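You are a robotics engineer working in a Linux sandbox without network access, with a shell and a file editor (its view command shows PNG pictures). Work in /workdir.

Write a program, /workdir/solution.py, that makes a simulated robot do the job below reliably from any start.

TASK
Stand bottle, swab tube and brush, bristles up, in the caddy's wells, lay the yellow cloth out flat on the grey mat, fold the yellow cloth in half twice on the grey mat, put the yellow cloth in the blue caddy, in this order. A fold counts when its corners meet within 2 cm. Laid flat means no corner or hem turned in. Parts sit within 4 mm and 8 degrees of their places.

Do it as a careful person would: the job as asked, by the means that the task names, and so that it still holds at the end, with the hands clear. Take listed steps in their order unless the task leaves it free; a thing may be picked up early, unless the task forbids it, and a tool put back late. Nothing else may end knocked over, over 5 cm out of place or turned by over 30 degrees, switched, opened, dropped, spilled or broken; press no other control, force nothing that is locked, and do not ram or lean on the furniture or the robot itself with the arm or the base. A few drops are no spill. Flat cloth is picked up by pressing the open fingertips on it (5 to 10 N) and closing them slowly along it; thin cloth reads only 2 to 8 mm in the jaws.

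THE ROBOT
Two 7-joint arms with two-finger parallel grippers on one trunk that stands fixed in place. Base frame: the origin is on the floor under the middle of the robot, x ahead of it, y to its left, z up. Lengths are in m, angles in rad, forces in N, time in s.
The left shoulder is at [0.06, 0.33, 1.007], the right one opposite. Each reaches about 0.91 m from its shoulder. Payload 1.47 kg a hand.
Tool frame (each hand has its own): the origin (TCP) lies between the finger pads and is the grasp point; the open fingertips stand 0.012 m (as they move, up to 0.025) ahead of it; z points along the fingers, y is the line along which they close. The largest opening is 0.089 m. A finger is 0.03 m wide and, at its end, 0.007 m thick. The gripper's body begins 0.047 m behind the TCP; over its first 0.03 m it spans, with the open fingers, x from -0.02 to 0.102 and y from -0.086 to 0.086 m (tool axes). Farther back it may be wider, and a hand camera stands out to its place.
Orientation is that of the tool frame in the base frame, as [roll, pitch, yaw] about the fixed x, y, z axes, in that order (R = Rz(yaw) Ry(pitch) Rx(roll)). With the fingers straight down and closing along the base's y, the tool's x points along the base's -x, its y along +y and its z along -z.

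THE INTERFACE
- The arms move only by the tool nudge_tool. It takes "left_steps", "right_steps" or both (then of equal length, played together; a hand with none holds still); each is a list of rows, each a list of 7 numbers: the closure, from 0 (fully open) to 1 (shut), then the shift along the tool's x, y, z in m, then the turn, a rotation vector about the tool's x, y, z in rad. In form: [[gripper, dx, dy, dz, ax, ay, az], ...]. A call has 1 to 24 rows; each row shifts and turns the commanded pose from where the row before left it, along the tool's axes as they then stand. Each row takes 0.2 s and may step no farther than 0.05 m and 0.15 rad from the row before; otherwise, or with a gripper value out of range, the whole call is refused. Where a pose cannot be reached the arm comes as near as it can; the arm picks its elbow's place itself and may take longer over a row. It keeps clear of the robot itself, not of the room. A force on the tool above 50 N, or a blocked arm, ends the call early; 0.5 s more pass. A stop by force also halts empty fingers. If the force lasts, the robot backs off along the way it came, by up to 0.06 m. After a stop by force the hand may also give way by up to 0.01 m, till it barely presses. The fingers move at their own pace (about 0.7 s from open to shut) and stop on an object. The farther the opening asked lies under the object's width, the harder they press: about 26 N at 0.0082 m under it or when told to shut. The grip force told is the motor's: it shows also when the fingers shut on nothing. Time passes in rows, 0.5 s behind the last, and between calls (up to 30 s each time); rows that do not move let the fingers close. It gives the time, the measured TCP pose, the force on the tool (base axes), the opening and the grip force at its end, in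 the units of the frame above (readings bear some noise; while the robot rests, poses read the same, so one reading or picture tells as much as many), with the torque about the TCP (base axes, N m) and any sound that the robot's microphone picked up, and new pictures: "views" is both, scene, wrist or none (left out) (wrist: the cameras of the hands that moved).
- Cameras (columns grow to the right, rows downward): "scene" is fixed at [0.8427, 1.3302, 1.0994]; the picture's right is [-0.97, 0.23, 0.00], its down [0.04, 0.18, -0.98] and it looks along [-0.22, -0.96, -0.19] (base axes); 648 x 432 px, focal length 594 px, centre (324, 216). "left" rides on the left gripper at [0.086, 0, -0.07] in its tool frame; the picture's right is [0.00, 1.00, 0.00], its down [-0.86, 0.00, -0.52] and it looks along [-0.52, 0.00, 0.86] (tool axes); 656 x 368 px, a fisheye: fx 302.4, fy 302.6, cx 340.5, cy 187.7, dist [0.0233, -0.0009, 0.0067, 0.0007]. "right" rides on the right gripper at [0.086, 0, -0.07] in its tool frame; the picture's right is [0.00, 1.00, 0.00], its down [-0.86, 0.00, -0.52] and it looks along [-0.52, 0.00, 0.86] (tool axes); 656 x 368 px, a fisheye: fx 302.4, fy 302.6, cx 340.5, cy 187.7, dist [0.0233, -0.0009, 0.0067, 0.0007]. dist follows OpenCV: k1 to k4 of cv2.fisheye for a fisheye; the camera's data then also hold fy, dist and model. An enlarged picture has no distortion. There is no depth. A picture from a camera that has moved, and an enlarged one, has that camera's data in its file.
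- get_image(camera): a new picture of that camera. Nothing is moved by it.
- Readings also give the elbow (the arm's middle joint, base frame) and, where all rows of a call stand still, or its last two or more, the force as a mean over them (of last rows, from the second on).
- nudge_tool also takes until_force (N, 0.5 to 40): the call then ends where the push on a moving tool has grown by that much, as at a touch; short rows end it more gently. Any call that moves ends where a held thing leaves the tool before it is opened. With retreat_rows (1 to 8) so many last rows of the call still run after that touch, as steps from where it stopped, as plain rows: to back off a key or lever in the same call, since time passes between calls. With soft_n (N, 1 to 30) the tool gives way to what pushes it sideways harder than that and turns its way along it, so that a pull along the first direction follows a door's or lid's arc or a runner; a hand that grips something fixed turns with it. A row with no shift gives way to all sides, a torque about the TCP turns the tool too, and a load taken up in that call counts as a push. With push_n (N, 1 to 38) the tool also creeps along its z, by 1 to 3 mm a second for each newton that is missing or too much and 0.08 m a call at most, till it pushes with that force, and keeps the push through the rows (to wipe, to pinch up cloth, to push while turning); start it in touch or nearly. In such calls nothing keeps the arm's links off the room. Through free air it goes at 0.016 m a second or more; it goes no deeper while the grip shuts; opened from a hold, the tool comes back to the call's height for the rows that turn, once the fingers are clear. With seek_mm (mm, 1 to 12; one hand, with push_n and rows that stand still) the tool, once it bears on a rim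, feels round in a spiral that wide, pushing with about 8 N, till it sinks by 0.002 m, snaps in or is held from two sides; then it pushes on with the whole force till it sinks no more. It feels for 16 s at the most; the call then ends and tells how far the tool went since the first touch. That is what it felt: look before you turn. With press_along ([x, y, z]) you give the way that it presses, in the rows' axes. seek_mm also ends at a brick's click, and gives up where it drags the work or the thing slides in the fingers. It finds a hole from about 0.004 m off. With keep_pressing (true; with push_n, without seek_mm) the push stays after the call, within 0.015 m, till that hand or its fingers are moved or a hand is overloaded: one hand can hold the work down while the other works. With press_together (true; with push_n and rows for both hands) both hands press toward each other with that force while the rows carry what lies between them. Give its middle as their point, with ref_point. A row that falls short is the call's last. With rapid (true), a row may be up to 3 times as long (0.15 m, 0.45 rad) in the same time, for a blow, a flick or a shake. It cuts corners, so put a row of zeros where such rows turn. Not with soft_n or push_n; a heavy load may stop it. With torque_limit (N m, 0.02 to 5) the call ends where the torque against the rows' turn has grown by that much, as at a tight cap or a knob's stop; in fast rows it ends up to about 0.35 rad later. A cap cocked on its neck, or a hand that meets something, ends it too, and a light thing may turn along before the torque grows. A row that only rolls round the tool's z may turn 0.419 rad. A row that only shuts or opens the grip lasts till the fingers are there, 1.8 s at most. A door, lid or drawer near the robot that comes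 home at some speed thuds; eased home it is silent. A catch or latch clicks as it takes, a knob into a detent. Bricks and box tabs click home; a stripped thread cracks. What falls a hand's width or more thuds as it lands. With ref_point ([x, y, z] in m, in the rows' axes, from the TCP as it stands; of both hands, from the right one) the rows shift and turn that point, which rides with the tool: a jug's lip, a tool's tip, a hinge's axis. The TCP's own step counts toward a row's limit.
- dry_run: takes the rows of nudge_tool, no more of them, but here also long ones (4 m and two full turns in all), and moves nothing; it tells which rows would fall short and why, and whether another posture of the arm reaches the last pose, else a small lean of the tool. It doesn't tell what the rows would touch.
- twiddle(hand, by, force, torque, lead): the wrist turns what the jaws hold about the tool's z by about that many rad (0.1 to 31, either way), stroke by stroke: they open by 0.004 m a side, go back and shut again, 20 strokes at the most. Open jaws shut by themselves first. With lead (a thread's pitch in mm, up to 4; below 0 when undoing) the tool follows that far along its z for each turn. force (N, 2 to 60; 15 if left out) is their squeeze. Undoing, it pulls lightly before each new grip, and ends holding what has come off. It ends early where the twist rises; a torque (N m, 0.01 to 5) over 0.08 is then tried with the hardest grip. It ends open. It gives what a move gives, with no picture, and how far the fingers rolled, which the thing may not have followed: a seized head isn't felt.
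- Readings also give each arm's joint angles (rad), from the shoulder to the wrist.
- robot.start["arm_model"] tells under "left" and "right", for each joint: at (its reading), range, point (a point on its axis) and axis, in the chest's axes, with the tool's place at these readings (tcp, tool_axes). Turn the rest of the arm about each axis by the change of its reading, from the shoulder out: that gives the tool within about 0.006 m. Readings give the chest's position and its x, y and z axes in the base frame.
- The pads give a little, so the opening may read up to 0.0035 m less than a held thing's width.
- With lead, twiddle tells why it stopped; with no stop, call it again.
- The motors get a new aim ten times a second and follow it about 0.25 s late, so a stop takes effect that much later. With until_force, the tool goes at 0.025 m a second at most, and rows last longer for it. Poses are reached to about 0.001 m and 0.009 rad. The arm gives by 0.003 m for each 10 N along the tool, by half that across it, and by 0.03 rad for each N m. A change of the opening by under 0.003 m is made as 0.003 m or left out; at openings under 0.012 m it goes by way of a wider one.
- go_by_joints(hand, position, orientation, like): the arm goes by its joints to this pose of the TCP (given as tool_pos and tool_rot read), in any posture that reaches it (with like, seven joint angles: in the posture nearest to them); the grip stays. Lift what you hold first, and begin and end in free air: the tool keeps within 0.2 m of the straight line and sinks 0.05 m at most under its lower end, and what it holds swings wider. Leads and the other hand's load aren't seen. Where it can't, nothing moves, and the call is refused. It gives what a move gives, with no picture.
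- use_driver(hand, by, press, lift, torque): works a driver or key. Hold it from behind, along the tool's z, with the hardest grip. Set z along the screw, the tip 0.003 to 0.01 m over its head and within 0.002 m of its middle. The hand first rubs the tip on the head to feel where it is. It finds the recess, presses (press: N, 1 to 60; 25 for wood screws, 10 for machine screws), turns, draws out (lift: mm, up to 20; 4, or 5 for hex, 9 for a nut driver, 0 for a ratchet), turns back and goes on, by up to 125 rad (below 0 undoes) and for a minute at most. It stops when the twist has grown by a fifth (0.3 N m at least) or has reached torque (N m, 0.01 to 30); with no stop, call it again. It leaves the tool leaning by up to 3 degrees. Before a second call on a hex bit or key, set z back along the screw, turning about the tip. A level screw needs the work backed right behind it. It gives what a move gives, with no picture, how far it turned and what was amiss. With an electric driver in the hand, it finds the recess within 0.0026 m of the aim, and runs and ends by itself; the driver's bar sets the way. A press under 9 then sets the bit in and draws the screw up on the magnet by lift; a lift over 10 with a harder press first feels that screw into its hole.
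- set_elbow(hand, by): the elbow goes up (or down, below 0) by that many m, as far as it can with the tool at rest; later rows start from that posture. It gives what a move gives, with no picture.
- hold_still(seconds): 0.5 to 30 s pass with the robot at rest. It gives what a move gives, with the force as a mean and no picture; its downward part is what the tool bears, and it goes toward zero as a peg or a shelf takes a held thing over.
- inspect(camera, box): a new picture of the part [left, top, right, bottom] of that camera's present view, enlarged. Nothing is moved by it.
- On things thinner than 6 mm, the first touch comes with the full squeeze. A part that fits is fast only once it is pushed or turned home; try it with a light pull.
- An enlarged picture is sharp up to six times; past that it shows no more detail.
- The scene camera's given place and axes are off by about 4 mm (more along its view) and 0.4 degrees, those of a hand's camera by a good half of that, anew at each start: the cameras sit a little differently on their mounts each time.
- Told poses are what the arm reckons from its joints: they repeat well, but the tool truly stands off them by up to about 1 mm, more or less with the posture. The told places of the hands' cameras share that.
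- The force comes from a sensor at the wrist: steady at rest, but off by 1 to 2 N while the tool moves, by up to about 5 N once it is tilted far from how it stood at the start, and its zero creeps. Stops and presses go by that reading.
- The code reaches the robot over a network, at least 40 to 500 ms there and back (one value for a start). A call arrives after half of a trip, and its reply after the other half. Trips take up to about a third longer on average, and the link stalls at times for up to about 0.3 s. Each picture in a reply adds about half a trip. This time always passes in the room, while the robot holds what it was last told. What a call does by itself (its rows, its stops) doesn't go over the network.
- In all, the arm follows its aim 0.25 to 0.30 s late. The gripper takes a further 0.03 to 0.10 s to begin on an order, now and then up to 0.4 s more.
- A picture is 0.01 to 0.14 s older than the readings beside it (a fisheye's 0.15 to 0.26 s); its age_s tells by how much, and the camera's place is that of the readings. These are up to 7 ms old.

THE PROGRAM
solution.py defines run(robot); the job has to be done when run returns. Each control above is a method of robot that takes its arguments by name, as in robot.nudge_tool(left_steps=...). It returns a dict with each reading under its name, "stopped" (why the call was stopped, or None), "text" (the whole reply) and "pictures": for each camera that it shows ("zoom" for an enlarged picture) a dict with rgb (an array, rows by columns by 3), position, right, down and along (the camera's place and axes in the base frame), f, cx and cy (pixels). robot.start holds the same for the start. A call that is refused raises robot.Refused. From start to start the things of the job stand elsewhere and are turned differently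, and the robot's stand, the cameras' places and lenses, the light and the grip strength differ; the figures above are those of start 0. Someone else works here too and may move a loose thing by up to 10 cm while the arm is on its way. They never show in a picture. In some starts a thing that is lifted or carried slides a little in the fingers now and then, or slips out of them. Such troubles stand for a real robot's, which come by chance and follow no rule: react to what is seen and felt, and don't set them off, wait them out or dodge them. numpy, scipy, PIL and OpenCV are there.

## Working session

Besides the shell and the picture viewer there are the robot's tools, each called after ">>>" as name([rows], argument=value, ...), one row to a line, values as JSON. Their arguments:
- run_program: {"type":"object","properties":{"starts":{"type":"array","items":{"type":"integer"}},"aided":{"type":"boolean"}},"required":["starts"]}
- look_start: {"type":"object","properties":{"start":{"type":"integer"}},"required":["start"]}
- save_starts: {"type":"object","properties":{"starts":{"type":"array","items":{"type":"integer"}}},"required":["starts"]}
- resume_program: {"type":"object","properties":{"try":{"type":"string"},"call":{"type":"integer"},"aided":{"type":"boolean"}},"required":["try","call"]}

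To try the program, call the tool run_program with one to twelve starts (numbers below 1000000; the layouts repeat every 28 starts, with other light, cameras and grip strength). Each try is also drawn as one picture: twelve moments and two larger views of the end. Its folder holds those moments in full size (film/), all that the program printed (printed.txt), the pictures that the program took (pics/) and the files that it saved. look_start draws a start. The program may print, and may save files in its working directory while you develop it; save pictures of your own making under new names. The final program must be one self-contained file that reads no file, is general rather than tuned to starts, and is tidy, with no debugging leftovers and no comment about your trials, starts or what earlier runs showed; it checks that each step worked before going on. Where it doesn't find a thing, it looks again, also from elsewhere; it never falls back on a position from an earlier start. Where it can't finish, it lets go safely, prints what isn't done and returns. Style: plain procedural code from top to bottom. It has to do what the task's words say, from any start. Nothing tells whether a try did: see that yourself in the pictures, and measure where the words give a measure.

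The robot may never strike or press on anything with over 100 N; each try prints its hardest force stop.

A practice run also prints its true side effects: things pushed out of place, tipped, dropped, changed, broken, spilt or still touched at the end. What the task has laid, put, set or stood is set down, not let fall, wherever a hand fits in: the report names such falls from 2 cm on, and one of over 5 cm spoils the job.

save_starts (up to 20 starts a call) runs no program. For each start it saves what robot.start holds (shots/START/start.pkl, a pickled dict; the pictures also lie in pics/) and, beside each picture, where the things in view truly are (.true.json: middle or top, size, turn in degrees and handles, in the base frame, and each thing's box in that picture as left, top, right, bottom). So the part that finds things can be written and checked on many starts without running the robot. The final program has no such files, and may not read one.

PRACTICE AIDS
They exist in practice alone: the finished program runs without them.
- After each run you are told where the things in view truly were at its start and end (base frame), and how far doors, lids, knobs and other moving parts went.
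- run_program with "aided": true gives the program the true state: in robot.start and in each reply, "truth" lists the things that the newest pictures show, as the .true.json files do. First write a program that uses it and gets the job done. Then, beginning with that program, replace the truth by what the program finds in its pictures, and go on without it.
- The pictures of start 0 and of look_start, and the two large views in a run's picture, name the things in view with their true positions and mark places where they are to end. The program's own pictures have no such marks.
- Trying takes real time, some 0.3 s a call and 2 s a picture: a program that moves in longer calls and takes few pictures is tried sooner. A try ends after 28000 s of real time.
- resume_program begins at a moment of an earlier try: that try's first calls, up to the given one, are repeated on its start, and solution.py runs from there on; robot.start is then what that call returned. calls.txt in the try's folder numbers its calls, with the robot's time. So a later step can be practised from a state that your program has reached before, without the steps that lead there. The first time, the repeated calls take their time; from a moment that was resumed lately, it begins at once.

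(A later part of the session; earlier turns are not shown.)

```bash
cd /workdir; cat src/base.py src/main.py src/c27.py src/cdev.py src/d1.py src/dev.py tools/build.py
```

```text
"""Stand bottle, swab tube and brush in the caddy, then spread, fold and put away the yellow cloth."""
from itertools import product

import cv2
import numpy as np
from scipy import ndimage, optimize
from scipy.spatial.transform import Rotation as Rot

HANDS = ("left", "right")
SIGN = {"left": 1, "right": -1}
SHOULDER = {"left": np.array([0.06, 0.33, 1.007]), "right": np.array([0.06, -0.33, 1.007])}
UP = np.array([0.0, 0.0, 1.0])
OPEN = 0.089
CAMERA = np.array([0.086, 0.0, -0.07])  # a hand camera's place in its tool frame
LOOK_TILT = 0.545  # the tool's lean at which its camera looks straight down

NOW = {}  # the newest readings
GRIP = {}  # the closure last asked of each hand
RIG = {}  # the robot and what has been measured of its cameras
WORLD = {}  # what has been measured of the bench


class Trouble(Exception):
    """A step cannot be finished."""


# ---------------------------------------------------------------- geometry

def vec(*parts):
    return np.hstack(parts).astype(float)


def norm(v):
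    return float(np.linalg.norm(v))


def unit(v):
    return np.asarray(v, float) / max(norm(v), 1e-9)


def toward(angle):
    return np.array([np.cos(angle), np.sin(angle)])


def bearing(v):
    return float(np.arctan2(v[1], v[0]))


def wrap(angle):
    return (angle + np.pi) % (2 * np.pi) - np.pi


def cross(a, b):
    return a[..., 0] * b[..., 1] - a[..., 1] * b[..., 0]


def rotv(v):
    return Rot.from_rotvec(v).as_matrix()


def lean(heading, tilt):
    """Tool axes with the camera toward heading, the fingers leaning that way by tilt and closing level."""
    return rotv([0, 0, heading]) @ rotv([0, -tilt, 0]) @ np.diag([1.0, -1.0, -1.0])


def outward(hand, xy):
    return bearing(np.asarray(xy)[:2] - SHOULDER[hand][:2])


def spare_reach(hand, p, R):
    """How far the arm is from being stretched out at this tool pose."""
    back = p - 0.247 * R[:, 2] - SHOULDER[hand]
    return 0.649 - norm(back - 0.076 * unit(back - (back @ R[:, 2]) * R[:, 2]))


def tip_ahead(opening):
    """How far the fingertips stand ahead of the TCP."""
    return float(np.interp(opening, [0, 0.022, 0.045, 0.067, OPEN], [0.0246, 0.025, 0.0236, 0.0195, 0.0123]))


def tip_drop(R, opening):
    """How far the fingertips' lowest corner lies under the TCP."""
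    return -R[2, 2] * tip_ahead(opening) + 0.015 * abs(R[2, 0])


def closure(opening):
    return 1 - opening / OPEN


def gap_to_segment(p, a, b):
    t = np.clip((p - a) @ (b - a) / max((b - a) @ (b - a), 1e-12), 0, 1)
    return np.linalg.norm(p - a - np.multiply.outer(t, b - a), axis=-1)


# ---------------------------------------------------------------- motion

def call(name, **args):
    reply = getattr(RIG["robot"], name)(**args)
    NOW.update(reply)
    return reply


def pose(hand):
    return vec(NOW[hand + "_tool_pos"]), Rot.from_euler("xyz", NOW[hand + "_tool_rot"]).as_matrix()


def width(hand):
    return NOW[hand + "_gripper_width"]


def play(rows, **options):
    """Play rows for one or both hands; returns why they were stopped, or None."""
    total = len(next(iter(rows.values())))
    size = int(np.ceil(total / np.ceil(total / 24)))
    for k in range(0, total, size):
        part = {h + "_steps": np.array(rows[h][k:k + size], float).tolist() for h in rows}
        if call("nudge_tool", **part, **options)["stopped"]:
            break
    return NOW["stopped"]


def move(paths, step=0.045, turn=0.14, rest=0, **options):
    """Follow paths, hand -> [(position, axes), ...]; two hands pass their n-th poses together."""
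    at = {h: pose(h) for h in paths}
    rows = {h: [] for h in paths}
    for k in range(max(len(path) for path in paths.values())):
        goal = {h: path[min(k, len(path) - 1)] for h, path in paths.items()}
        spin = {h: Rot.from_matrix(at[h][1].T @ goal[h][1]).as_rotvec() for h in paths}
        n = int(max(max(norm(goal[h][0] - at[h][0]) / step, norm(spin[h]) / turn) for h in paths)) + 1
        for h in paths:
            p, R = at[h]
            for _ in range(n):
                rows[h].append([GRIP[h], *(R.T @ (goal[h][0] - p) / n), *(spin[h] / n)])
                R = R @ rotv(spin[h] / n)
            at[h] = goal[h]
    for h in paths:
        rows[h] += [[GRIP[h], 0, 0, 0, 0, 0, 0]] * rest
    return play(rows, **options)


def go(hand, p, R=None, **options):
    return move({hand: [(p, pose(hand)[1] if R is None else R)]}, **options)


def shift(hand, by, **options):
    return go(hand, pose(hand)[0] + by, **options)


def jaws(hands, to, rows=1, **options):
    """Bring the closure of one hand, or of several, to a value in so many rows."""
    steps = {}
    for h in [hands] if isinstance(hands, str) else hands:
        steps[h] = [[g, 0, 0, 0, 0, 0, 0] for g in np.linspace(GRIP[h], to, rows + 1)[1:]]
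        GRIP[h] = to
    return play(steps, **options)


def within_reach(hand, p, R):
    """p, drawn toward the shoulder as far as the arm needs."""
    p = vec(p)
    while spare_reach(hand, p, R) < 0.012 and norm((p - SHOULDER[hand])[:2]) > 0.3:
        p[:2] -= 0.004 * toward(outward(hand, p))
    return p


def twist(hand, p, R):
    """How far the camera's side is turned from pointing away from the shoulder."""
    return wrap(bearing(np.cross(UP, R[:, 1])) - outward(hand, p))


def unwind(hand, p, R, wrist=None):
    """Go to a pose by the joints, the elbow up and the wrist's joints near the given angles, or else untwisted."""
    like = [-SIGN[hand] * outward(hand, p), 0.1, 0.0, 2.0, *(wrist or (0.0, 0.8, SIGN[hand] * twist(hand, p, R)))]
    try:
        call("go_by_joints", hand=hand, position=p.tolist(), orientation=Rot.from_matrix(R).as_euler("xyz").tolist(), like=like)
    except RIG["robot"].Refused as why:
        print('   refused', why)  # DEV
        go(hand, p, R)


def travel(hand, p, R, over=0.17, **options):
    """Go to a pose by a way that keeps the TCP so far over the bench between its ends."""
    p0, R0 = pose(hand)
    z = WORLD["table"] + over
    way = [(within_reach(hand, vec(p0[:2], z), R0), R0)] if p0[2] < z - 0.005 else []
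    high = within_reach(hand, vec(p[:2], max(p[2], z)), R)
    last = [(p, R)] if norm(p - high) > 0.001 else []
    if abs(twist(hand, p, R)) < 1.7 and abs(twist(hand, p, R) - twist(hand, p0, R0)) < 2.4:
        if move({hand: way + [(high, R)] + last}, **options) or norm(pose(hand)[0] - p) < 0.01:
            return NOW["stopped"]
        print('travel fell short', hand, pose(hand)[0], p, NOW[hand + "_joint angles"])  # DEV
        p0, R0 = pose(hand)
        way = [(within_reach(hand, vec(p0[:2], z), R0), R0)] if p0[2] < z - 0.005 else []
    if way:
        move({hand: way})
    unwind(hand, high, R)
    return move({hand: [(p, R)]}, **options)


def view_pose(hand, xy, height, heading=None):
    """The tool pose that puts the hand's camera so high over xy, or as near as the arm reaches."""
    R = lean(outward(hand, xy) if heading is None else heading, LOOK_TILT)
    return within_reach(hand, vec(xy[:2], WORLD["table"] + height) - R @ CAMERA, R), R


def park_pose(hand):
    xy = vec(0.50, 0.50 if hand == "left" else -0.36)
    return vec(xy, WORLD["table"] + 0.26), lean(0, LOOK_TILT)


def park(hand, plain=False):
    """Send a hand to its own side; its arm is untwisted there if asked, or if it needs it."""
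    if norm(pose(hand)[0] - park_pose(hand)[0]) > 0.02:
        travel(hand, *park_pose(hand))
    joints = NOW[hand + "_joint angles"]
    print('park', hand, joints)  # DEV
    if plain or max(abs(joints[2]), abs(joints[4]), abs(joints[6])) > 1.6:
        unwind(hand, *park_pose(hand))


def other(hand):
    return "right" if hand == "left" else "left"


def make_room(hand, xy):
    """Send the other hand away if it is near where this one is going."""
    if gap_to_segment(pose(other(hand))[0][:2], pose(hand)[0][:2], xy[:2]) < 0.36:
        park(other(hand))


# ---------------------------------------------------------------- pictures

def picture(hand):
    """A picture from a hand at rest, with the measured error of its mount taken out."""
    cam = dict(call("get_image", camera=hand)["pictures"][hand], tool=pose(hand), opening=width(hand))
    return corrected(cam, RIG[hand])


def corrected(cam, error):
    """error: the camera's shift and turn in the tool frame and the share by which its focal length is off."""
    R = cam["tool"][1]
    turn = rotv(R @ error[3:6])
    out = dict(cam, position=cam["position"] + R @ error[:3], f=cam["f"] * (1 + error[6]), fy=cam["fy"] * (1 + error[6]))
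    out.update({k: turn @ cam[k] for k in ("right", "down", "along")})
    return out


def look(hand, xy, height, heading=None):
    make_room(hand, xy)
    GRIP[hand] = 0.0
    travel(hand, *view_pose(hand, xy, height, heading), over=min(0.17, height - 0.104), rest=2)
    return picture(hand)


def project(cam, points):
    d = np.asarray(points, float) - cam["position"]
    x, y, z = d @ cam["right"], d @ cam["down"], d @ cam["along"]
    r = np.hypot(x, y)
    a = np.arctan2(r, z)
    s = a * np.polyval([*cam["dist"][::-1], 1], a * a) / np.maximum(r, 1e-9)
    return np.stack([cam["cx"] + cam["f"] * x * s, cam["cy"] + cam["fy"] * y * s], -1)


def clear_view(cam):
    """The pixels that the hand's own fingers do not hide."""
    mask = np.ones(cam["rgb"].shape[:2], np.uint8)
    p, R = cam["tool"]
    half, tip = cam["opening"] / 2, tip_ahead(cam["opening"])
    for side in (-1, 1):
        for x, y0, y1, z0, z1 in ((0.017, -0.002, 0.01, tip - 0.03, tip + 0.002), (0.018, -0.002, 0.016, tip - 0.06, tip - 0.022),
                                  (0.022, -0.002, 0.04, tip - 0.09, tip - 0.045)):
            box = np.array([[a, side * (half + b), c] for a in (-x, x) for b in (y0, y1) for c in (z0, z1)])
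            cv2.fillConvexPoly(mask, cv2.convexHull(project(cam, p + box @ R.T).astype(np.int32)), 0)
    v, u = np.indices(mask.shape)
    mask[np.hypot(u - cam["cx"], v - cam["cy"]) > 1.08 * cam["f"]] = 0
    return mask


def balanced(cam):
    """The picture scaled so that the white bench reads about 1 in each colour."""
    rgb = cv2.GaussianBlur(cam["rgb"], (0, 0), 0.6).astype(np.float32)
    flat = rgb[::3, ::3].reshape(-1, 3)
    pale = flat[flat.min(1) > 0.68 * flat.max(1)]
    return rgb / pale[pale.sum(1) >= np.percentile(pale.sum(1), 85)].mean(0)


def top_view(cam, z, centre, half, res):
    """The picture as a map of the level plane at z: rows go along x, columns along y."""
    half = np.broadcast_to(half, 2)
    origin = np.asarray(centre)[:2] - half
    X, Y = np.meshgrid(*(origin[i] + res * np.arange(int(2 * half[i] / res) + 1) for i in range(2)), indexing="ij")
    uv = project(cam, np.dstack([X, Y, np.full_like(X, z)])).astype(np.float32)
    rgb = cv2.remap(balanced(cam), uv, None, cv2.INTER_LINEAR)
    seen = cv2.remap(clear_view(cam), uv, None, cv2.INTER_NEAREST) > 0
    return {"rgb": rgb, "seen": seen, "origin": origin, "res": res, "z": z, "eye": cam["position"]}


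def places(view, mask):
    return view["origin"] + view["res"] * np.argwhere(mask)


def sample(view, layer, xy):
    index = np.moveaxis((np.asarray(xy) - view["origin"]) / view["res"], -1, 0)
    return ndimage.map_coordinates(np.asarray(layer, np.float32), index, order=1)


def coloured(view, colour):
    hue, sat, val = cv2.split(cv2.cvtColor(view["rgb"], cv2.COLOR_RGB2HSV))
    mid, span, least = {"red": (0, 16, 0.4), "brown": (32, 16, 0.3), "yellow": (45, 17, 0.3), "cloth": (48, 8, 0.62),
                        "green": (135, 35, 0.25), "blue": (220, 22, 0.35)}[colour]
    return view["seen"] & (np.abs((hue - mid + 180) % 360 - 180) < span) & (sat > least) & (val > 0.1)


def patches(view, mask, least):
    """The connected parts of a mask that cover at least so many square metres, largest first."""
    labels, count = ndimage.label(mask)
    areas = np.bincount(labels.ravel(), minlength=count + 1)[1:] * view["res"] ** 2
    return [labels == k + 1 for k in np.argsort(-areas) if areas[k] >= least]


def opened(view, mask, size):
    n = 2 * int(size / view["res"] / 2) + 1
    return cv2.morphologyEx(mask.astype(np.uint8), cv2.MORPH_OPEN, cv2.getStructuringElement(cv2.MORPH_ELLIPSE, (n, n))) > 0


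def box_of(points):
    """Middle, direction of the long side, length and breadth of the least rectangle round points."""
    c = cv2.boxPoints(cv2.minAreaRect((points * 1000).astype(np.float32))).astype(float) / 1000
    a, b = sorted((c[1] - c[0], c[2] - c[1]), key=norm, reverse=True)
    return c.mean(0), unit(a), norm(a), norm(b)
# ---------------------------------------------------------------- the job

def let_go_of_all():
    """Set down whatever a hand still holds and take both hands clear."""
    for hand in HANDS:
        if GRIP[hand] == 1 and width(hand) > 0.01:
            set_down(hand, "bottle")
    if "wells" in WORLD:
        put_down()
    for hand in HANDS:
        park(hand)


def run(robot):
    RIG.update(robot=robot, left=np.zeros(7), right=np.zeros(7))
    NOW.update(robot.start)
    GRIP.update(left=0.0, right=0.0)
    WORLD.update(table=0.74, table_doubt=0.01, done=[], things={}, heap=np.zeros((0, 4)))
    dev_setup(robot)  # DEV
    try:
        get_ready()
        for name in ITEMS:
            put_away(name)
            show('done ' + name)  # DEV
        put_cloth_away()
        WORLD["done"].append("yellow cloth")
        find_wells_again()
        for name in ITEMS:
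            if not in_well(name):
                WORLD["done"].remove(name)
                put_away(name)
    except (Trouble, robot.Refused) as trouble:
        print("Stopped:", trouble)
    let_go_of_all()
    left_over = [name for name in [*ITEMS, "yellow cloth"] if name not in WORLD["done"]]
    print("Not put away: " + ", ".join(left_over) if left_over else "All is in the caddy.")
    dev_end()  # DEV
def run(robot):
    dev_begin(robot); t0=_tm.time()
    cloth_only(0); VAR.update(limit=170,short=0.007,cycles=0,twos=0)
    park('left',True); park('right',True)
    try:
        put_cloth_away()
    except Trouble as e:
        print('TROUBLE',e)
    print('real',_tm.time()-t0,NOW['time'])

def fold_lengthwise(square): raise Trouble('FLAT')
_eh=expose_hem
def expose_hem(view):
    VAR['cycles']+=1
    if VAR['cycles']>1: raise Trouble('dev limit')
    return _eh(view)
_lo=lay_out
def lay_out(away):
    VAR['twos']+=1
    return _lo(away)
_pinch=pinch
def pinch(*a):
    if VAR['twos']: raise Trouble('second TWO')
    return _pinch(*a)
LAST={'n':0}
_picture=picture
def picture(hand):
    LAST['cam']=_picture(hand); return LAST['cam']

def cl(tag):
    t=truth('cloth')
    if t:
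        c=np.array(t['own_corners'])
        d={f'{i}{j}':int(round(1000*norm(c[i]-c[j]))) for i in range(4) for j in range(i+1,4)}
        print('  @'+tag,'open',t.get('lies_open'),'top',t.get('top_z'),str(np.round(c*1000-[0,0,740]).astype(int).tolist()).replace(' ',''),{k:v for k,v in d.items() if v<70} or '')
    return t

def snap(tag):
    LAST['n']+=1; tag=f"{LAST['n']:02d}{tag}"
    t = cl(tag)
    _pk.dump((LAST['cam'], t, {h: pose(h) for h in HANDS}), open(f'snap_{tag}.pkl', 'wb'))

def side_view(tag, p, half=0.09):
    cam=RIG.setdefault('scene', None) or call('get_image',camera='scene')['pictures']['scene']; RIG['scene']=cam
    d=vec(p)-cam['position']; z=d@cam['along']; u=cam['cx']+cam['f']*(d@cam['right'])/z; v=cam['cy']+cam['f']*(d@cam['down'])/z; h=half*cam['f']/z
    im=call('inspect',camera='scene',box=[int(u-h),int(v-h*0.66),int(u+h),int(v+h*0.66)])['pictures']['zoom']['rgb']
    RIG['n']=RIG.get('n',0)+1
    im=cv2.resize(np.ascontiguousarray(im[...,::-1]),(480,320)); cv2.putText(im,tag,(3,14),0,0.5,(255,0,255),1)
    cv2.imwrite(f"sv_{RIG['n']:02d}.png",im); cl(tag)

def cloth_only(mat_y):
    mat_y=mat_y or (0.13 if start_number() in (1,8,9,16,27) else 0.08)
    WORLD.update(edge=0.495,mat=vec(0.71,mat_y,0),done=[],things={},heap=np.array([[0.75,0.41,0,0]]),
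                 wells=np.array([[0.783,-0.178,0.78],[0.783,-0.2475,0.78],[0.783,-0.308,0.78]])+[0,mat_y-0.08,0])

def hand_view(tag,hand):
    im=picture(hand)['rgb']; RIG['n']=RIG.get('n',0)+1
    im=cv2.resize(np.ascontiguousarray(im[100:340,160:520,::-1]),(480,320)); cv2.putText(im,tag+' '+hand,(3,14),0,0.5,(255,0,255),1)
    cv2.imwrite(f"sv_{RIG['n']:02d}.png",im)

VAR={}
def start_number():
    T={0:(785,421),1:(766,458),2:(773,434),3:(779,399),4:(768,396),5:(767,403),6:(791,406),7:(773,410),8:(743,467),9:(757,437),10:(758,416),11:(774,381),12:(773,393),13:(772,382),14:(798,386),15:(788,373),16:(804,421),17:(791,380),18:(791,410),19:(752,379),20:(749,373),21:(754,369),22:(779,403),23:(769,402),24:(753,368),25:(749,443),26:(723,397),27:(762,438)}
    c=np.array(truth('cloth')['centre'][:2])*1000
    return min(T,key=lambda k:norm(c-T[k]))

def which(robot):
    T={3: [112.6, 111.6, 109.2, 97.4, 98.5, 93.4], 23: [133.1, 129.9, 122.4, 125.3, 123.1, 115.4], 93: [106.8, 97.7, 90.2, 112.8, 104.7, 96.1], 8: [137.9, 127.4, 119.5, 108.9, 101.5, 93.7], 42: [106.7, 102.0, 96.3, 86.4, 76.9, 69.7], 5: [109.2, 101.3, 94.6, 117.9, 110.3, 98.5], 17: [130.9, 122.0, 115.6, 93.6, 86.7, 83.6], 98: [140.4, 135.0, 126.5, 96.0, 86.9, 79.1], 26: [123.3, 120.0, 115.6, 117.3, 108.8, 98.0], 27: [112.5, 107.4, 100.7, 123.7, 116.6, 111.1], 21: [157.7, 150.6, 141.0, 120.6, 115.3, 105.9], 9: [130.8, 122.8, 110.7, 127.0, 122.1, 113.6], 2: [148.7, 136.2, 124.7, 101.3, 87.4, 78.1], 70: [117.4, 112.4, 103.6, 84.5, 78.7, 72.8], 11: [146.6, 134.9, 125.6, 114.8, 103.1, 93.5], 25: [149.7, 138.4, 124.3, 134.8, 127.5, 120.2], 13: [137.9, 136.0, 130.0, 106.8, 102.8, 97.0], 6: [125.9, 120.8, 113.7, 90.2, 84.4, 75.6], 14: [149.0, 141.0, 127.2, 142.3, 133.4, 120.5], 19: [151.5, 135.1, 126.3, 112.7, 101.4, 93.9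], 65: [162.6, 154.2, 138.5, 100.6, 95.8, 88.0], 29: [148.7, 146.2, 134.9, 166.1, 158.9, 146.5], 60: [151.7, 146.4, 129.0, 101.3, 96.7, 91.2], 30: [134.0, 128.4, 119.9, 107.5, 101.4, 94.9], 24: [119.5, 112.2, 104.0, 114.1, 106.3, 96.1], 7: [145.0, 131.2, 112.4, 129.2, 121.5, 107.5], 0: [152.9, 147.9, 135.5, 155.9, 144.3, 131.0], 31: [153.7, 144.8, 128.1, 129.1, 117.1, 101.7], 22: [144.0, 135.5, 125.9, 142.1, 129.2, 116.8], 20: [139.0, 126.2, 109.6, 118.3, 107.8, 94.6], 10: [113.7, 113.9, 113.0, 114.9, 112.0, 105.7], 18: [139.9, 132.1, 119.2, 112.7, 109.7, 103.4], 15: [135.5, 132.6, 125.7, 95.9, 90.7, 83.1], 32: [126.7, 118.7, 115.2, 106.5, 101.4, 100.7], 47: [134.6, 128.5, 120.5, 79.2, 74.7, 70.3], 88: [112.7, 108.6, 101.3, 120.1, 108.4, 93.8], 37: [113.7, 107.2, 96.1, 128.9, 119.2, 103.8], 12: [117.1, 107.6, 92.9, 113.3, 102.1, 89.3], 16: [124.1, 123.4, 116.8, 115.8, 110.9, 95.8], 50: [124.4, 117.5, 108.7, 122.7, 117.1, 108.7], 78: [112.1, 106.9, 94.6, 98.3, 85.0, 70.8], 4: [132.4, 123.8, 114.4, 89.1, 83.9, 77.1], 1: [131.3, 121.2, 108.7, 120.0, 108.2, 97.2], 28: [125.2, 123.6, 119.1, 123.7, 122.1, 112.4]}
    v=np.hstack([robot.start['pictures'][c]['rgb'].mean((0,1)) for c in ('scene','left')])
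    return min(T,key=lambda k:norm(T[k]-v))


def closeup(xy):
    look('left', xy - vec(0.02,0.0), 0.2, 0.0); snap('c')


def near_corner(p):
    t=truth('cloth')
    if not t: return ''
    d=np.linalg.norm(np.array(t['own_corners'])[:,:len(p)]-p,axis=1)
    return f'c{d.argmin()}:{d.min()*1000:.0f}'
def dev_setup(robot):
    VAR.update(t0=_tm.time(), limit=1000, short=0.007)
    print(VAR)

def dev_end():
    cl('end'); print('real', _tm.time()-VAR['t0'], 'sim', NOW['time'])

_find_cloth=find_cloth
def find_cloth():
    if NOW['time']>VAR['limit']: raise Trouble('dev limit')
    return _find_cloth()
import pickle as _pk, time as _tm, os as _os
np.set_printoptions(precision=4, suppress=True, linewidth=200)

_print=print
def print(*a):
    with open('log.txt','a') as f: _print(*a,file=f)


def show(tag, hand=None):
    s = f"[{NOW['time']:.1f}] {tag} stop={(NOW.get('stopped') or '')[:70]}"
    for h in ([hand] if hand else HANDS):
        s += f" | {h[0]} p={pose(h)[0]} w={width(h):.4f} gf={NOW[h+'_gripper_force']} F={NOW[h+'_ft_force']}"
    print(s)


def truth(name):
    for t in NOW.get("truth", []) or []:
        if name in t["name"]:
            return t


def cl(tag):
    t=truth('cloth')
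    if t: print('   ',tag,'own',str(t.get('own_corners')).replace(' ',''),'open',t.get('lies_open'),'top',t.get('top_z'), {k:v for k,v in t.items() if k not in ('name','centre','corners','own_corners','lies_open','top_z','box')} or '')
    return t


def dev_begin(robot, **world):
    RIG.update(robot=robot, left=np.zeros(7), right=np.zeros(7))
    NOW.update(robot.start)
    WORLD.update(table=0.74, table_doubt=0.001)
    WORLD.update(world)
    for h in HANDS:
        GRIP[h] = 1.0 if NOW[h + "_gripper_force"] > 4 else float(np.clip(1 - NOW[h + "_gripper_width"] / OPEN, 0, 1))
import sys,pickle
model=pickle.load(open('/workdir/shots/0/start.pkl','rb'))['arm_model']
out=''
for f in sys.argv[1:]:
    s=open(f'/workdir/src/{f}.py').read()
    if f=='dev': s=s.replace('%r',repr(pickle.dumps(model)),1)
    out+=s+'\n\n'
open('/workdir/solution.py','w').write(out.rstrip()+'\n')
compile(out,'solution.py','exec')
```

```bash
cd /workdir; sed -n 255,305p src/cloth_move.py; cat src/cloth_see.py
```

```text
    steps = []
    for t in np.linspace(0.2, 1, 5):
        gap = unit(gaps[0] + t * (gaps[1] - gaps[0])) * (norm(gaps[0]) + np.sqrt(t) * (norm(gaps[1]) - norm(gaps[0])) - 0.03 * t * (1 - t))
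        steps.append({h: (middles[0] + t * (middles[1] - middles[0]) + SIGN[h] * gap, blend(start[h][1], goal[h][1], t)) for h in HANDS})
    return draw(steps, 0.03)


def expose_hem(view):
    """Get a free hem out of a heap: hang the cloth from a corner, take it near the opposite one too and lay it down doubled.

    The line between the hands is then beside the diagonal, so the larger half stands out with two of its corners.
    """
    first = grab(view)
    if first is None:
        return
    second, axis, height = other(first), on_mat(-0.08, -0.02), 0.53
    start, WORLD["cloth"] = fingertips(first)[:2], on_mat(0, 0)

    def by_loop(turn):
        return hold_pose(first, axis, height, outward(first, axis) + turn)

    def by_corner(turn):
        return hold_pose(second, axis, height, outward(second, axis) + turn, 1.0)

    if not (draw([{first: hold_pose(first, start + 0.3 * (axis - start), 0.3, heading_of(first))}], 0.03)
            and take_hanging(second, by_loop, WORLD["table"] + 0.31, False)):
        return
    span = max(0.75 * norm(pose("left")[0] - pose("right")[0]), 0.17)
    if not swing_level({first: hold_pose(first, axis + vec(0, SIGN[first] * (span - 0.05)), 0.15, outward(first, axis) + SIGN[first] * 1.2),
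                        second: hold_pose(second, axis + vec(0, SIGN[second] * 0.05), 0.2, outward(second, axis), 1.0)}):
        return
    cl('handed'); show('handed'); print(NOW[second + "_joint angles"])  # DEV
    jaws(first, closure(0.05), rows=3)
    shift(first, vec(0, SIGN[first] * 0.08, 0.08))
    park(first)
    if not take_hanging(first, by_corner, WORLD["table"] + 0.17, True):
        return
    span, turn = norm(pose("left")[0] - pose("right")[0]) - 0.012, WORLD["mat"][2] - SIGN[first] * 0.35

    def both(back, height, roll=0.0):
        middle, rolled = on_mat(-0.135, -0.02 * SIGN[first]) + back * toward(turn), rotv(roll * np.cross(vec(toward(turn), 0), UP))
        return {h: hold_pose(h, middle + SIGN[h] * span / 2 * toward(turn + np.pi / 2), height, turn + SIGN[h] * 1.4, 0, rolled) for h in HANDS}

    if swing_level(both(0.1, 0.3)):
        cl('doubled'); show('doubled'); print(span, NOW["left_joint angles"], NOW["right_joint angles"])  # DEV
        way = ((0.24, 0.29, 0.3), (0.24, 0.235, 0.3), (0.19, 0.18, 0.4), (0.12, 0.115, 0.5), (0.05, 0.055, 0.6), (0, 0.025, 0.6))
        if draw([both(*spot) for spot in way], 0.02):
            cl('laid'); show('laid')  # DEV
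            release(HANDS, 0.035)


# ---------------------------------------------------------------- seeing the cloth

SIDE = 0.298
PITCH = 0.002  # the spacing of the points of an outline
SURE = 2.4  # the doubt below which a tip is taken for a true corner


def see_cloth(cam, centre, half, res=0.001, rise=0.003, least=None):
    """The cloth in a top view: its mask, and its outline as evenly spaced points that run anticlockwise; or None."""
    view = top_view(cam, WORLD["table"] + rise, centre, half, res)
    red, green, blue = cv2.split(view["rgb"])
    yellow = (np.minimum(red, green) - blue) / np.maximum(np.maximum(red, green), 0.05)
    x = view["origin"][0] + res * np.arange(len(red))[:, None]
    mask = view["seen"] & (yellow > (least or np.where(x < WORLD["edge"], 0.5, 0.34))) & (red > 0.08) & (green < 1.1 * red)
    mask |= ~opened(view, ~mask, 0.014) & view["seen"] & (yellow > 0.12)  # the sheen on a crest is pale
    found = [m for m in patches(view, opened(view, mask, 0.003), 0.0006) if np.percentile(yellow[m], 70) > 0.5]
    if not found:
        return None
    mask = ndimage.binary_fill_holes(found[0])
    line = max(cv2.findContours(mask.astype(np.uint8), cv2.RETR_EXTERNAL, cv2.CHAIN_APPROX_NONE)[0], key=len)[:, 0, ::-1]
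    line = view["origin"] + res * ndimage.gaussian_filter1d(line.astype(float), 1.2, axis=0, mode="wrap")
    if cross(line, np.roll(line, -1, 0)).sum() < 0:
        line = line[::-1]
    run = np.cumsum(np.linalg.norm(line - np.roll(line, 1, 0), axis=1))
    line = np.column_stack([np.interp(np.arange(0, run[-1], PITCH), run, line[:, i], period=run[-1]) for i in range(2)])
    free = sample(view, ndimage.binary_erosion(view["seen"], iterations=3), line) > 0.9
    view.update(mask=mask, line=line, free=free, area=mask.sum() * res ** 2, middle=places(view, mask).mean(0))
    return view


def fit_line(points):
    """Middle and direction (from the first point on) of the line through points, and their scatter about it."""
    middle = points.mean(0)
    _, size, axes = np.linalg.svd(points - middle, full_matrices=False)
    return middle, axes[0] * np.sign(axes[0] @ (points[-1] - points[0])), size[1] / np.sqrt(len(points))


def meet(a, u, b, v):
    return a + u * cross(b - a, v) / cross(u, v)


def tips(view):
    """The outline's jutting points; doubt is low where one looks like a true corner that lies flat."""
    line, count = view["line"], len(view["line"])
    back, on = np.roll(line, 9, 0) - line, np.roll(line, -9, 0) - line
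    angle = np.arctan2(cross(on, back), (on * back).sum(1)) % (2 * np.pi)
    shade = cv2.GaussianBlur(np.log(view["rgb"][..., 0] + 0.03), (0, 0), 0.0015 / view["res"])
    found = []
    for i in np.flatnonzero((angle == ndimage.minimum_filter1d(angle, 19, mode="wrap")) & (angle < 2.55)):
        arms = [(i + side * np.arange(3, 22)) % count for side in (-1, 1)]
        if not view["free"][np.hstack([arm[:12] for arm in arms])].all():
            continue
        (a, u, rough_a), (b, v, rough_b) = (fit_line(line[arm[view["free"][arm]]]) for arm in arms)
        spread, inward = np.arctan2(cross(v, u), u @ v) % (2 * np.pi), unit(u + v)
        if spread > 2.7:
            continue
        blunt = norm(meet(a, u, b, v) - line[i]) if spread > 0.3 else 0.02
        patch = line[i] + np.array([r * toward(bearing(inward) + t * spread) for r in np.linspace(0.012, 0.045, 8) for t in np.linspace(-0.33, 0.33, 7)])
        parts = [abs(spread - np.pi / 2) / 0.2, max(blunt - 0.002, 0) / 0.003, (rough_a + rough_b) / 0.0012, sample(view, shade, patch).std() / 0.04]
        found.append({"at": meet(a, u, b, v) if blunt < 0.004 else line[i], "inward": inward, "doubt": sum(parts), "index": i,
                      "parts": np.array(parts),  # DEV
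                      })
    return found


def find_cloth():
    """The whole cloth from high above, looking where it was last and then all over the bench."""
    xy = WORLD["cloth"]
    views = [(hand, *v) for pair in zip(*map(survey_poses, HANDS)) for hand, v in zip(HANDS, pair)]
    for wide in [None, None, *views]:
        view = see_cloth(look(*wide), *BENCH, 0.003) if wide else {"middle": xy}
        for _ in range(3):
            if view is None:
                break
            xy = view["middle"]
            view = see_cloth(look("left" if xy[1] > on_mat(0, 0.12)[1] else "right", xy - vec(0.115, 0), 0.45, 0.0), xy, 0.34)
            if view is not None and (view["free"].all() or norm(view["middle"] - xy) < 0.02):
                WORLD["cloth"] = view["middle"]
                view["tips"] = tips(view)
                return view
    raise Trouble("the yellow cloth was not found")


def hanging_outlines(cam, at):
    """The outline of the hanging cloth, in the upright plane through at that faces the camera, once from each of its lowest tips on."""
    facing = vec(unit((cam["position"] - at)[:2]), 0)
    axes, level = np.array([UP, np.cross(facing, UP), facing]), WORLD["table"] * UP
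    laid = dict(cam, **{k: axes @ cam[k] for k in ("right", "down", "along")})
    laid.update(position=axes @ (cam["position"] - at) + level, tool=(axes @ (cam["tool"][0] - at) + level, axes @ cam["tool"][1]))
    view = see_cloth(laid, vec(0, 0), 0.2, rise=0.0, least=0.22)
    if view is None:
        return []
    z = view["line"][:, 0]
    low = np.flatnonzero((z == ndimage.minimum_filter1d(z, 15, mode="wrap")) & view["free"] & (z < z.min() + 0.03) & (z < z.max() - 0.1))
    return [at + np.roll(view["line"], -i, 0) @ axes[:2] for i in low[:4]]


def sighted(cams, points):
    """The place nearest to the sight lines from cameras through points, and by how much they miss it."""
    across = [np.eye(3) - np.outer(*[unit(p - cam["position"])] * 2) for cam, p in zip(cams, points)]
    place = np.linalg.solve(sum(across), sum(a @ p for a, p in zip(across, points)))
    return place, max(norm(a @ (place - p)) for a, p in zip(across, points))


def lowest_corner(cams, at, rise):
    """The hanging cloth's lowest tip in several pictures, and for each the two points of its outline so much higher; or None."""
    for _ in range(2):
        found = [(*sighted(cams, [line[0] for line in lines]), lines) for lines in product(*(hanging_outlines(cam, at) for cam in cams))]
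        found = [f for f in found if f[1] < 0.011 and norm(f[0] - at) < 0.2]
        if not found:
            return None
        at, _, lines = min(found, key=lambda f: f[0][2] + 2 * f[1])
    at[2] = min(line[0, 2] for line in lines)
    return at, [line[np.flatnonzero(line[:, 2] > at[2] + rise)[[0, -1]]] for line in lines]


def fit_square(view):
    """Middle and turn of the cloth-sized square on whose sides most of the outline lies."""
    line, offsets, best = view["line"] - view["middle"], np.arange(-0.06, 0.06, 0.0015), (-np.inf, None)
    for turn in WORLD["mat"][2] + np.arange(-np.pi / 4, np.pi / 4, 0.012):
        axes = toward(turn + vec(0, np.pi / 2)).T
        beyond = np.abs((line @ axes.T)[..., None] - offsets) - SIDE / 2
        score = (np.exp(-(beyond / 0.004) ** 2) - (beyond > 0.008)).sum(0)
        if score.max(1).sum() > best[0]:
            best = (score.max(1).sum(), vec(view["middle"] + offsets[score.argmax(1)] @ axes, turn))
    return best[1]


def corners_of(square):
    """The near right, far right, far left and near left corner of a cloth-sized square."""
    ways = toward(square[2] + np.pi / 4 * vec(-3, -1, 1, 3)).T
    return [{"at": square[:2] + SIDE / np.sqrt(2) * way, "inward": -way} for way in ways]


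def tip_near(found, corner, within):
    """The tip that best passes for a corner which is expected about there, or None."""
    near = [t for t in found if norm(t["at"] - corner["at"]) < within and t["inward"] @ corner["inward"] > 0.6]
    return min(near, key=lambda t: norm(t["at"] - corner["at"]) + 0.003 * t["doubt"], default=None)


def margin_on_mat(points):
    axes = toward(WORLD["mat"][2] + vec(0, np.pi / 2))
    return MAT / 2 - np.abs((points - on_mat(0, 0)) @ axes).max()


def lies_flat(view, corners):
    """Whether the cloth is on the mat with four flat corners and four straight hems of full length."""
    if None in corners:
        return False
    at = np.array([t["at"] for t in corners])
    sides = np.linalg.norm(at - np.roll(at, 1, 0), axis=1)
    dent = np.min([gap_to_segment(view["line"], at[k - 1], at[k]) for k in range(4)], 0).max()
    skew = abs(norm(at[0] - at[2]) - norm(at[1] - at[3]))
    print('   flat?', sides, f'dent {dent:.4f} skew {skew:.4f} margin {margin_on_mat(at):.4f}', [round(float(t["doubt"]), 1) for t in corners])  # DEV
    return (np.abs(sides - SIDE).max() < 0.01 and dent < 0.007 and skew < 0.016 and margin_on_mat(view["line"]) > 0.004
            and max(t["doubt"] for t in corners) < 4.5 and view["area"] > 0.955 * SIDE ** 2)


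def folded_box(view):
    """The folded cloth as its middle, the directions ahead and to the left along its sides, and its size along these."""
    middle, way, length, breadth = box_of(view["line"])
    if abs(way[1]) < abs(way[0]):
        way, length, breadth = way[::-1] * [-1, 1], breadth, length
    left = way * np.sign(way[1])
    return middle, vec(left[1], -left[0]), left, vec(breadth, length)


def ruffle(view):
    """The sharpest change of shade well inside the outline; rucks and creases make it large."""
    inside = ndimage.distance_transform_edt(view["mask"]) * view["res"]
    weight = (inside > 0.003).astype(np.float32)
    shade = np.log(view["rgb"][..., 0] + 0.03) * weight
    fine, coarse = (cv2.GaussianBlur(shade, (0, 0), blur / view["res"]) / np.maximum(cv2.GaussianBlur(weight, (0, 0), blur / view["res"]), 0.001)
                    for blur in (0.0015, 0.006))
    return np.abs(fine - coarse)[inside > 0.025].max(initial=0)


def lies_folded(view, folds):
    """Whether the cloth looks folded in half so many times, its top smooth and no layer standing out."""
    size = folded_box(view)[3]
    over = size - vec(SIDE / 2, SIDE / folds)
    print('   folded?', folds, over, round(view["area"] / size.prod(), 3), f'ruffle {ruffle(view):.3f}')  # DEV
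    return -0.02 < over.min() and over.max() < 0.02 and view["area"] > 0.88 * size.prod() and ruffle(view) < 0.075
```

```bash
cd /workdir; sed -n 135,250p src/old_cloth_move8.py; ls runs | tail -30; cat tools/cl.sh; cat tools/seq.sh
```

```text
    return within_reach(hand, p, R), R


def draw(steps, step=0.022, rest=0):
    """Move hands that hold the cloth through steps, each hand -> pose; False if one lost it or did not arrive."""
    hands = list(steps[0])
    move({h: [s[h] for s in steps] for h in hands}, step=step, turn=0.12, rest=rest)
    if not all(holds_cloth(h) and norm(pose(h)[0] - steps[-1][h][0]) < 0.015 for h in hands): show('DRAW FAILED'); print('   ', [(NOW[h + "_joint angles"], steps[-1][h][0]) for h in hands], NOW['text'][:400])  # DEV
    return all(holds_cloth(h) and norm(pose(h)[0] - steps[-1][h][0]) < 0.015 for h in hands)


def put_down():
    """Let go of whatever the hands still hold, after drawing it down on to the mat if it hangs."""
    shut, hands = [h for h in HANDS if GRIP[h] == 1], [h for h in HANDS if holds_cloth(h)]
    if any(fingertips(h)[2] > WORLD["table"] + 0.045 for h in hands):
        height = min(fingertips(h)[2] for h in hands) - WORLD["table"]
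        spots = ((0.09, max(height, 0.12), 0.5), (0.09, 0.015, 0))
        if len(hands) == 1:
            shut, GRIP[other(hands[0])] = hands, 0.0
            park(other(hands[0]))
            spots = ((-0.06, max(height, 0.25), 0.5), (0.04, 0.1, 0.2), (0.14, 0.015, 0))
        draw([{h: hold_pose(h, on_mat(-0.04, SIGN[h] * y if h == "left" or len(hands) == 2 else y), z, share * heading_of(h)) for h in hands} for y, z, share in spots])
        WORLD["cloth"] = on_mat(0, 0)
    if shut:
        release(shut)


# ---------------------------------------------------------------- laying the cloth out

def trail():
    """Hang the cloth from the left hand and draw it out over the mat, so that its hems run straight from the hand."""
    start, way, first = fingertips("left")[:2], toward(1.35), on_mat(-0.06, -0.175)
    spots = [(start + 0.3 * (on_mat(0, 0) - start), 0.28), (on_mat(-0.06, 0), 0.44), (first, 0.44)]
    spots += [(first + run * way, height) for run, height in ((0.02, 0.385), (0.14, 0.24), (0.27, 0.11), (0.41, 0.02), (0.395, 0.01))]
    headings = np.full(len(spots), bearing(way) - np.pi / 2)
    headings[0] = (headings[0] + heading_of("left")) / 2
    WORLD["cloth"] = on_mat(0, 0)
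    return draw([{"left": hold_pose("left", xy, height, heading)} for (xy, height), heading in zip(spots, headings)], 0.025)


def swing(pivot):
    """Draw the corner in the left hand round the other end of its hem, till that hem runs across the robot's front."""
    arm, heading = fingertips("left")[:2] - pivot, heading_of("left")
    turns = np.linspace(0, 1.15 - bearing(arm), 6)
    return draw([{"left": hold_pose("left", pivot + norm(arm) * toward(bearing(arm) + turn), height, heading + turn)}
                 for turn, height in zip(turns, (0.015, 0.025, 0.025, 0.025, 0.02, 0.01))], 0.015)


def lay_out(away):
    """Hang the cloth taut from both hands and lay it on the mat, the held edge ending on the near side or, with away, the far side."""
    ahead, turn = 1 if away else -1, WORLD["mat"][2]
    middle, across = (fingertips("left") + fingertips("right"))[:2] / 2, (fingertips("left") - fingertips("right"))[:2]
    span, askew = norm(across) - 0.002, wrap(bearing(across) - turn - np.pi / 2)
    headings = {h: turn - ahead * SIGN[h] * np.pi / 4 for h in HANDS}
    twists = {h: heading_of(h) - headings[h] for h in HANDS}

    def both(xy, height, apart, share=0.0):
        half = apart / 2 * toward(turn + np.pi / 2 + share * askew)
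        poses = {h: hold_pose(h, xy + SIGN[h] * half, height, headings[h] + share * twists[h]) for h in HANDS}
        return poses if min(spare_reach(h, *poses[h]) for h in HANDS) > 0.018 else both(xy - vec(0.004, 0), height, apart, share)

    def pull():
        return (NOW["right_ft_force"][1] - NOW["left_ft_force"][1]) / 2

    WORLD.update(cloth=on_mat(0, 0), held_away=away)
    hang = on_mat(-0.04, -0.01)
    rise = [both(middle + t * (hang - middle), 0.04 + 0.31 * t, span - 0.012 * np.sqrt(t), 1 - t) for t in np.linspace(0.1, 1, 6)]
    if not draw(rise, rest=3):
        return
    slack, span, widest = pull(), span - 0.012, SIDE - 0.044 if span < SIDE - 0.04 else span + 0.015
    while pull() - slack < 1.2 and span < widest:
        span += 0.006
        if not draw([both(hang, 0.35, span)], rest=3):
            return
    print(f'   span {span:.3f} pull {pull() - slack:.2f}')  # DEV
    span -= 0.004 if pull() - slack > 1.2 else 0.001
    end, aside = ahead * (SIDE / 2 - 0.023) - 0.006, np.clip(2 * (span - 0.255), 0, 0.07) - 0.004
    way = ((0.29, 0.32, 0), (0.29, 0.275, 0), (0.245, 0.23, 0), (0.16, 0.145, 0), (0.07, 0.065, 0), (-0.004, 0.02, 0), (0, 0.018, 0.002))
    draw([both(on_mat(end - ahead * back, aside), height, span - loose) for back, height, loose in way], 0.02)


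def easy_side(hand, edge, side):
    """The side for the camera at which a hand can pinch there, the given one if possible; or None."""
    return next((s for s in (side, -side) if pinch_pose(hand, edge, s)), None)


def one_hem(view, a, b):
    """Whether two tips pass for the ends of one hem: both look like corners, or one does and the outline runs straight to the other."""
    if not 0.2 < norm(a["at"] - b["at"]) < SIDE + 0.014:
        return False
    line = np.roll(view["line"], -a["index"], 0)
    bulge = min(gap_to_segment(part, a["at"], b["at"]).max() for part in np.split(line, [(b["index"] - a["index"]) % len(line)]))
    return max(a["doubt"], b["doubt"]) < 3 or min(a["doubt"], b["doubt"]) < SURE and bulge < 0.012


def spread_by_two(view):
    """Lay the cloth anew by the two ends of a hem, if possible not the one held last; False if there is no such pair."""
    pairs = []
    for a in view["tips"]:
        for b in view["tips"]:
            across = a["at"] - b["at"]
            turns = [cross(unit(across), t["inward"]) for t in (a, b)]
            if unit(across)[1] > 0.55 and turns[0] * turns[1] > 0 and one_hem(view, a, b) and pinch_pose("left", a, 1) and pinch_pose("right", b, -1):
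                away = bool(turns[0] > 0)
                pairs.append((a["doubt"] + b["doubt"] - 60 * norm(across) + 3 * (away == WORLD.get("held_away", True)), a, b, away))
    if pairs:
        _, a, b, away = min(pairs, key=lambda pair: pair[0])
        print('  pair', a["at"], b["at"], round(a["doubt"], 1), round(b["doubt"], 1), away)  # DEV
        if pinch("right", b, -1, (DEPTH, 0.04, 0.052)) and pinch("left", a, 1, (DEPTH, 0.04, 0.052)):
            lay_out(away)
    return bool(pairs)


def other_end(view, far):
    """The near end of a hem that runs from a tip toward the robot on the cloth's left side, if the right hand reaches it."""
    for near in view["tips"]:
076_start15
076_start17
076_start19
076_start2
076_start20
076_start21
076_start23
076_start5
077_start11
077_start13
077_start15
077_start17
077_start19
077_start2
077_start20
077_start21
077_start23
077_start5
078_start1
078_start11
078_start13
078_start15
078_start17
078_start19
078_start2
078_start20
078_start21
078_start23
078_start5
078_start8
#!/bin/bash
# cl.sh RUN START [from-pattern] : the cloth part of a log, short
(grep -q "done brush" runs/$1_start$2/log.txt && sed -n "/done brush/,\$p" runs/$1_start$2/log.txt || cat runs/$1_start$2/log.txt) | grep -vE "^park|caddy box|moment|pressed|nipped|hover|^\[.*done|in well" | sed -E 's/stop= \| //; s/np.float64//g; s/array//g; s/open [0-9.]* top [0-9.]* //; s/ gf=[^|]*//g; s/\b0\.([0-9]{3})[0-9]+/.\1/g; s/  */ /g' | tr -d "'" | cut -c1-${3:-150}
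#!/bin/bash
for d in $(ls -d runs/$1_start* | sort -t t -k3 -n); do echo -n "${d#*start}: "; sed -n '/done brush/,$p' $d/log.txt | grep -oE "LOOK folds [0-9] area [0-9.]+ t=[0-9]+|^  first.*|^  pair|^  strokes|^  sweep|span [0-9.]+|ridge|DRAW FAILED|@folded|@patted|@in tray|pinched (left|right) 0.05 " | sed -E 's/LOOK folds ([0-9]) area ([0-9.]{4})[0-9]* t=([0-9]+)/|\2/; s/  first.*swing.*/SWING/; s/  first.*/ONE/; s/  pair/TWO/; s/  strokes/S/; s/span 0//; s/pinched.*/shake/; s/\|0/|/' | tr '\n' ' '; grep -m1 -oE "^\[[0-9]+.*done brush" $d/log.txt | cut -d. -f1; done
```

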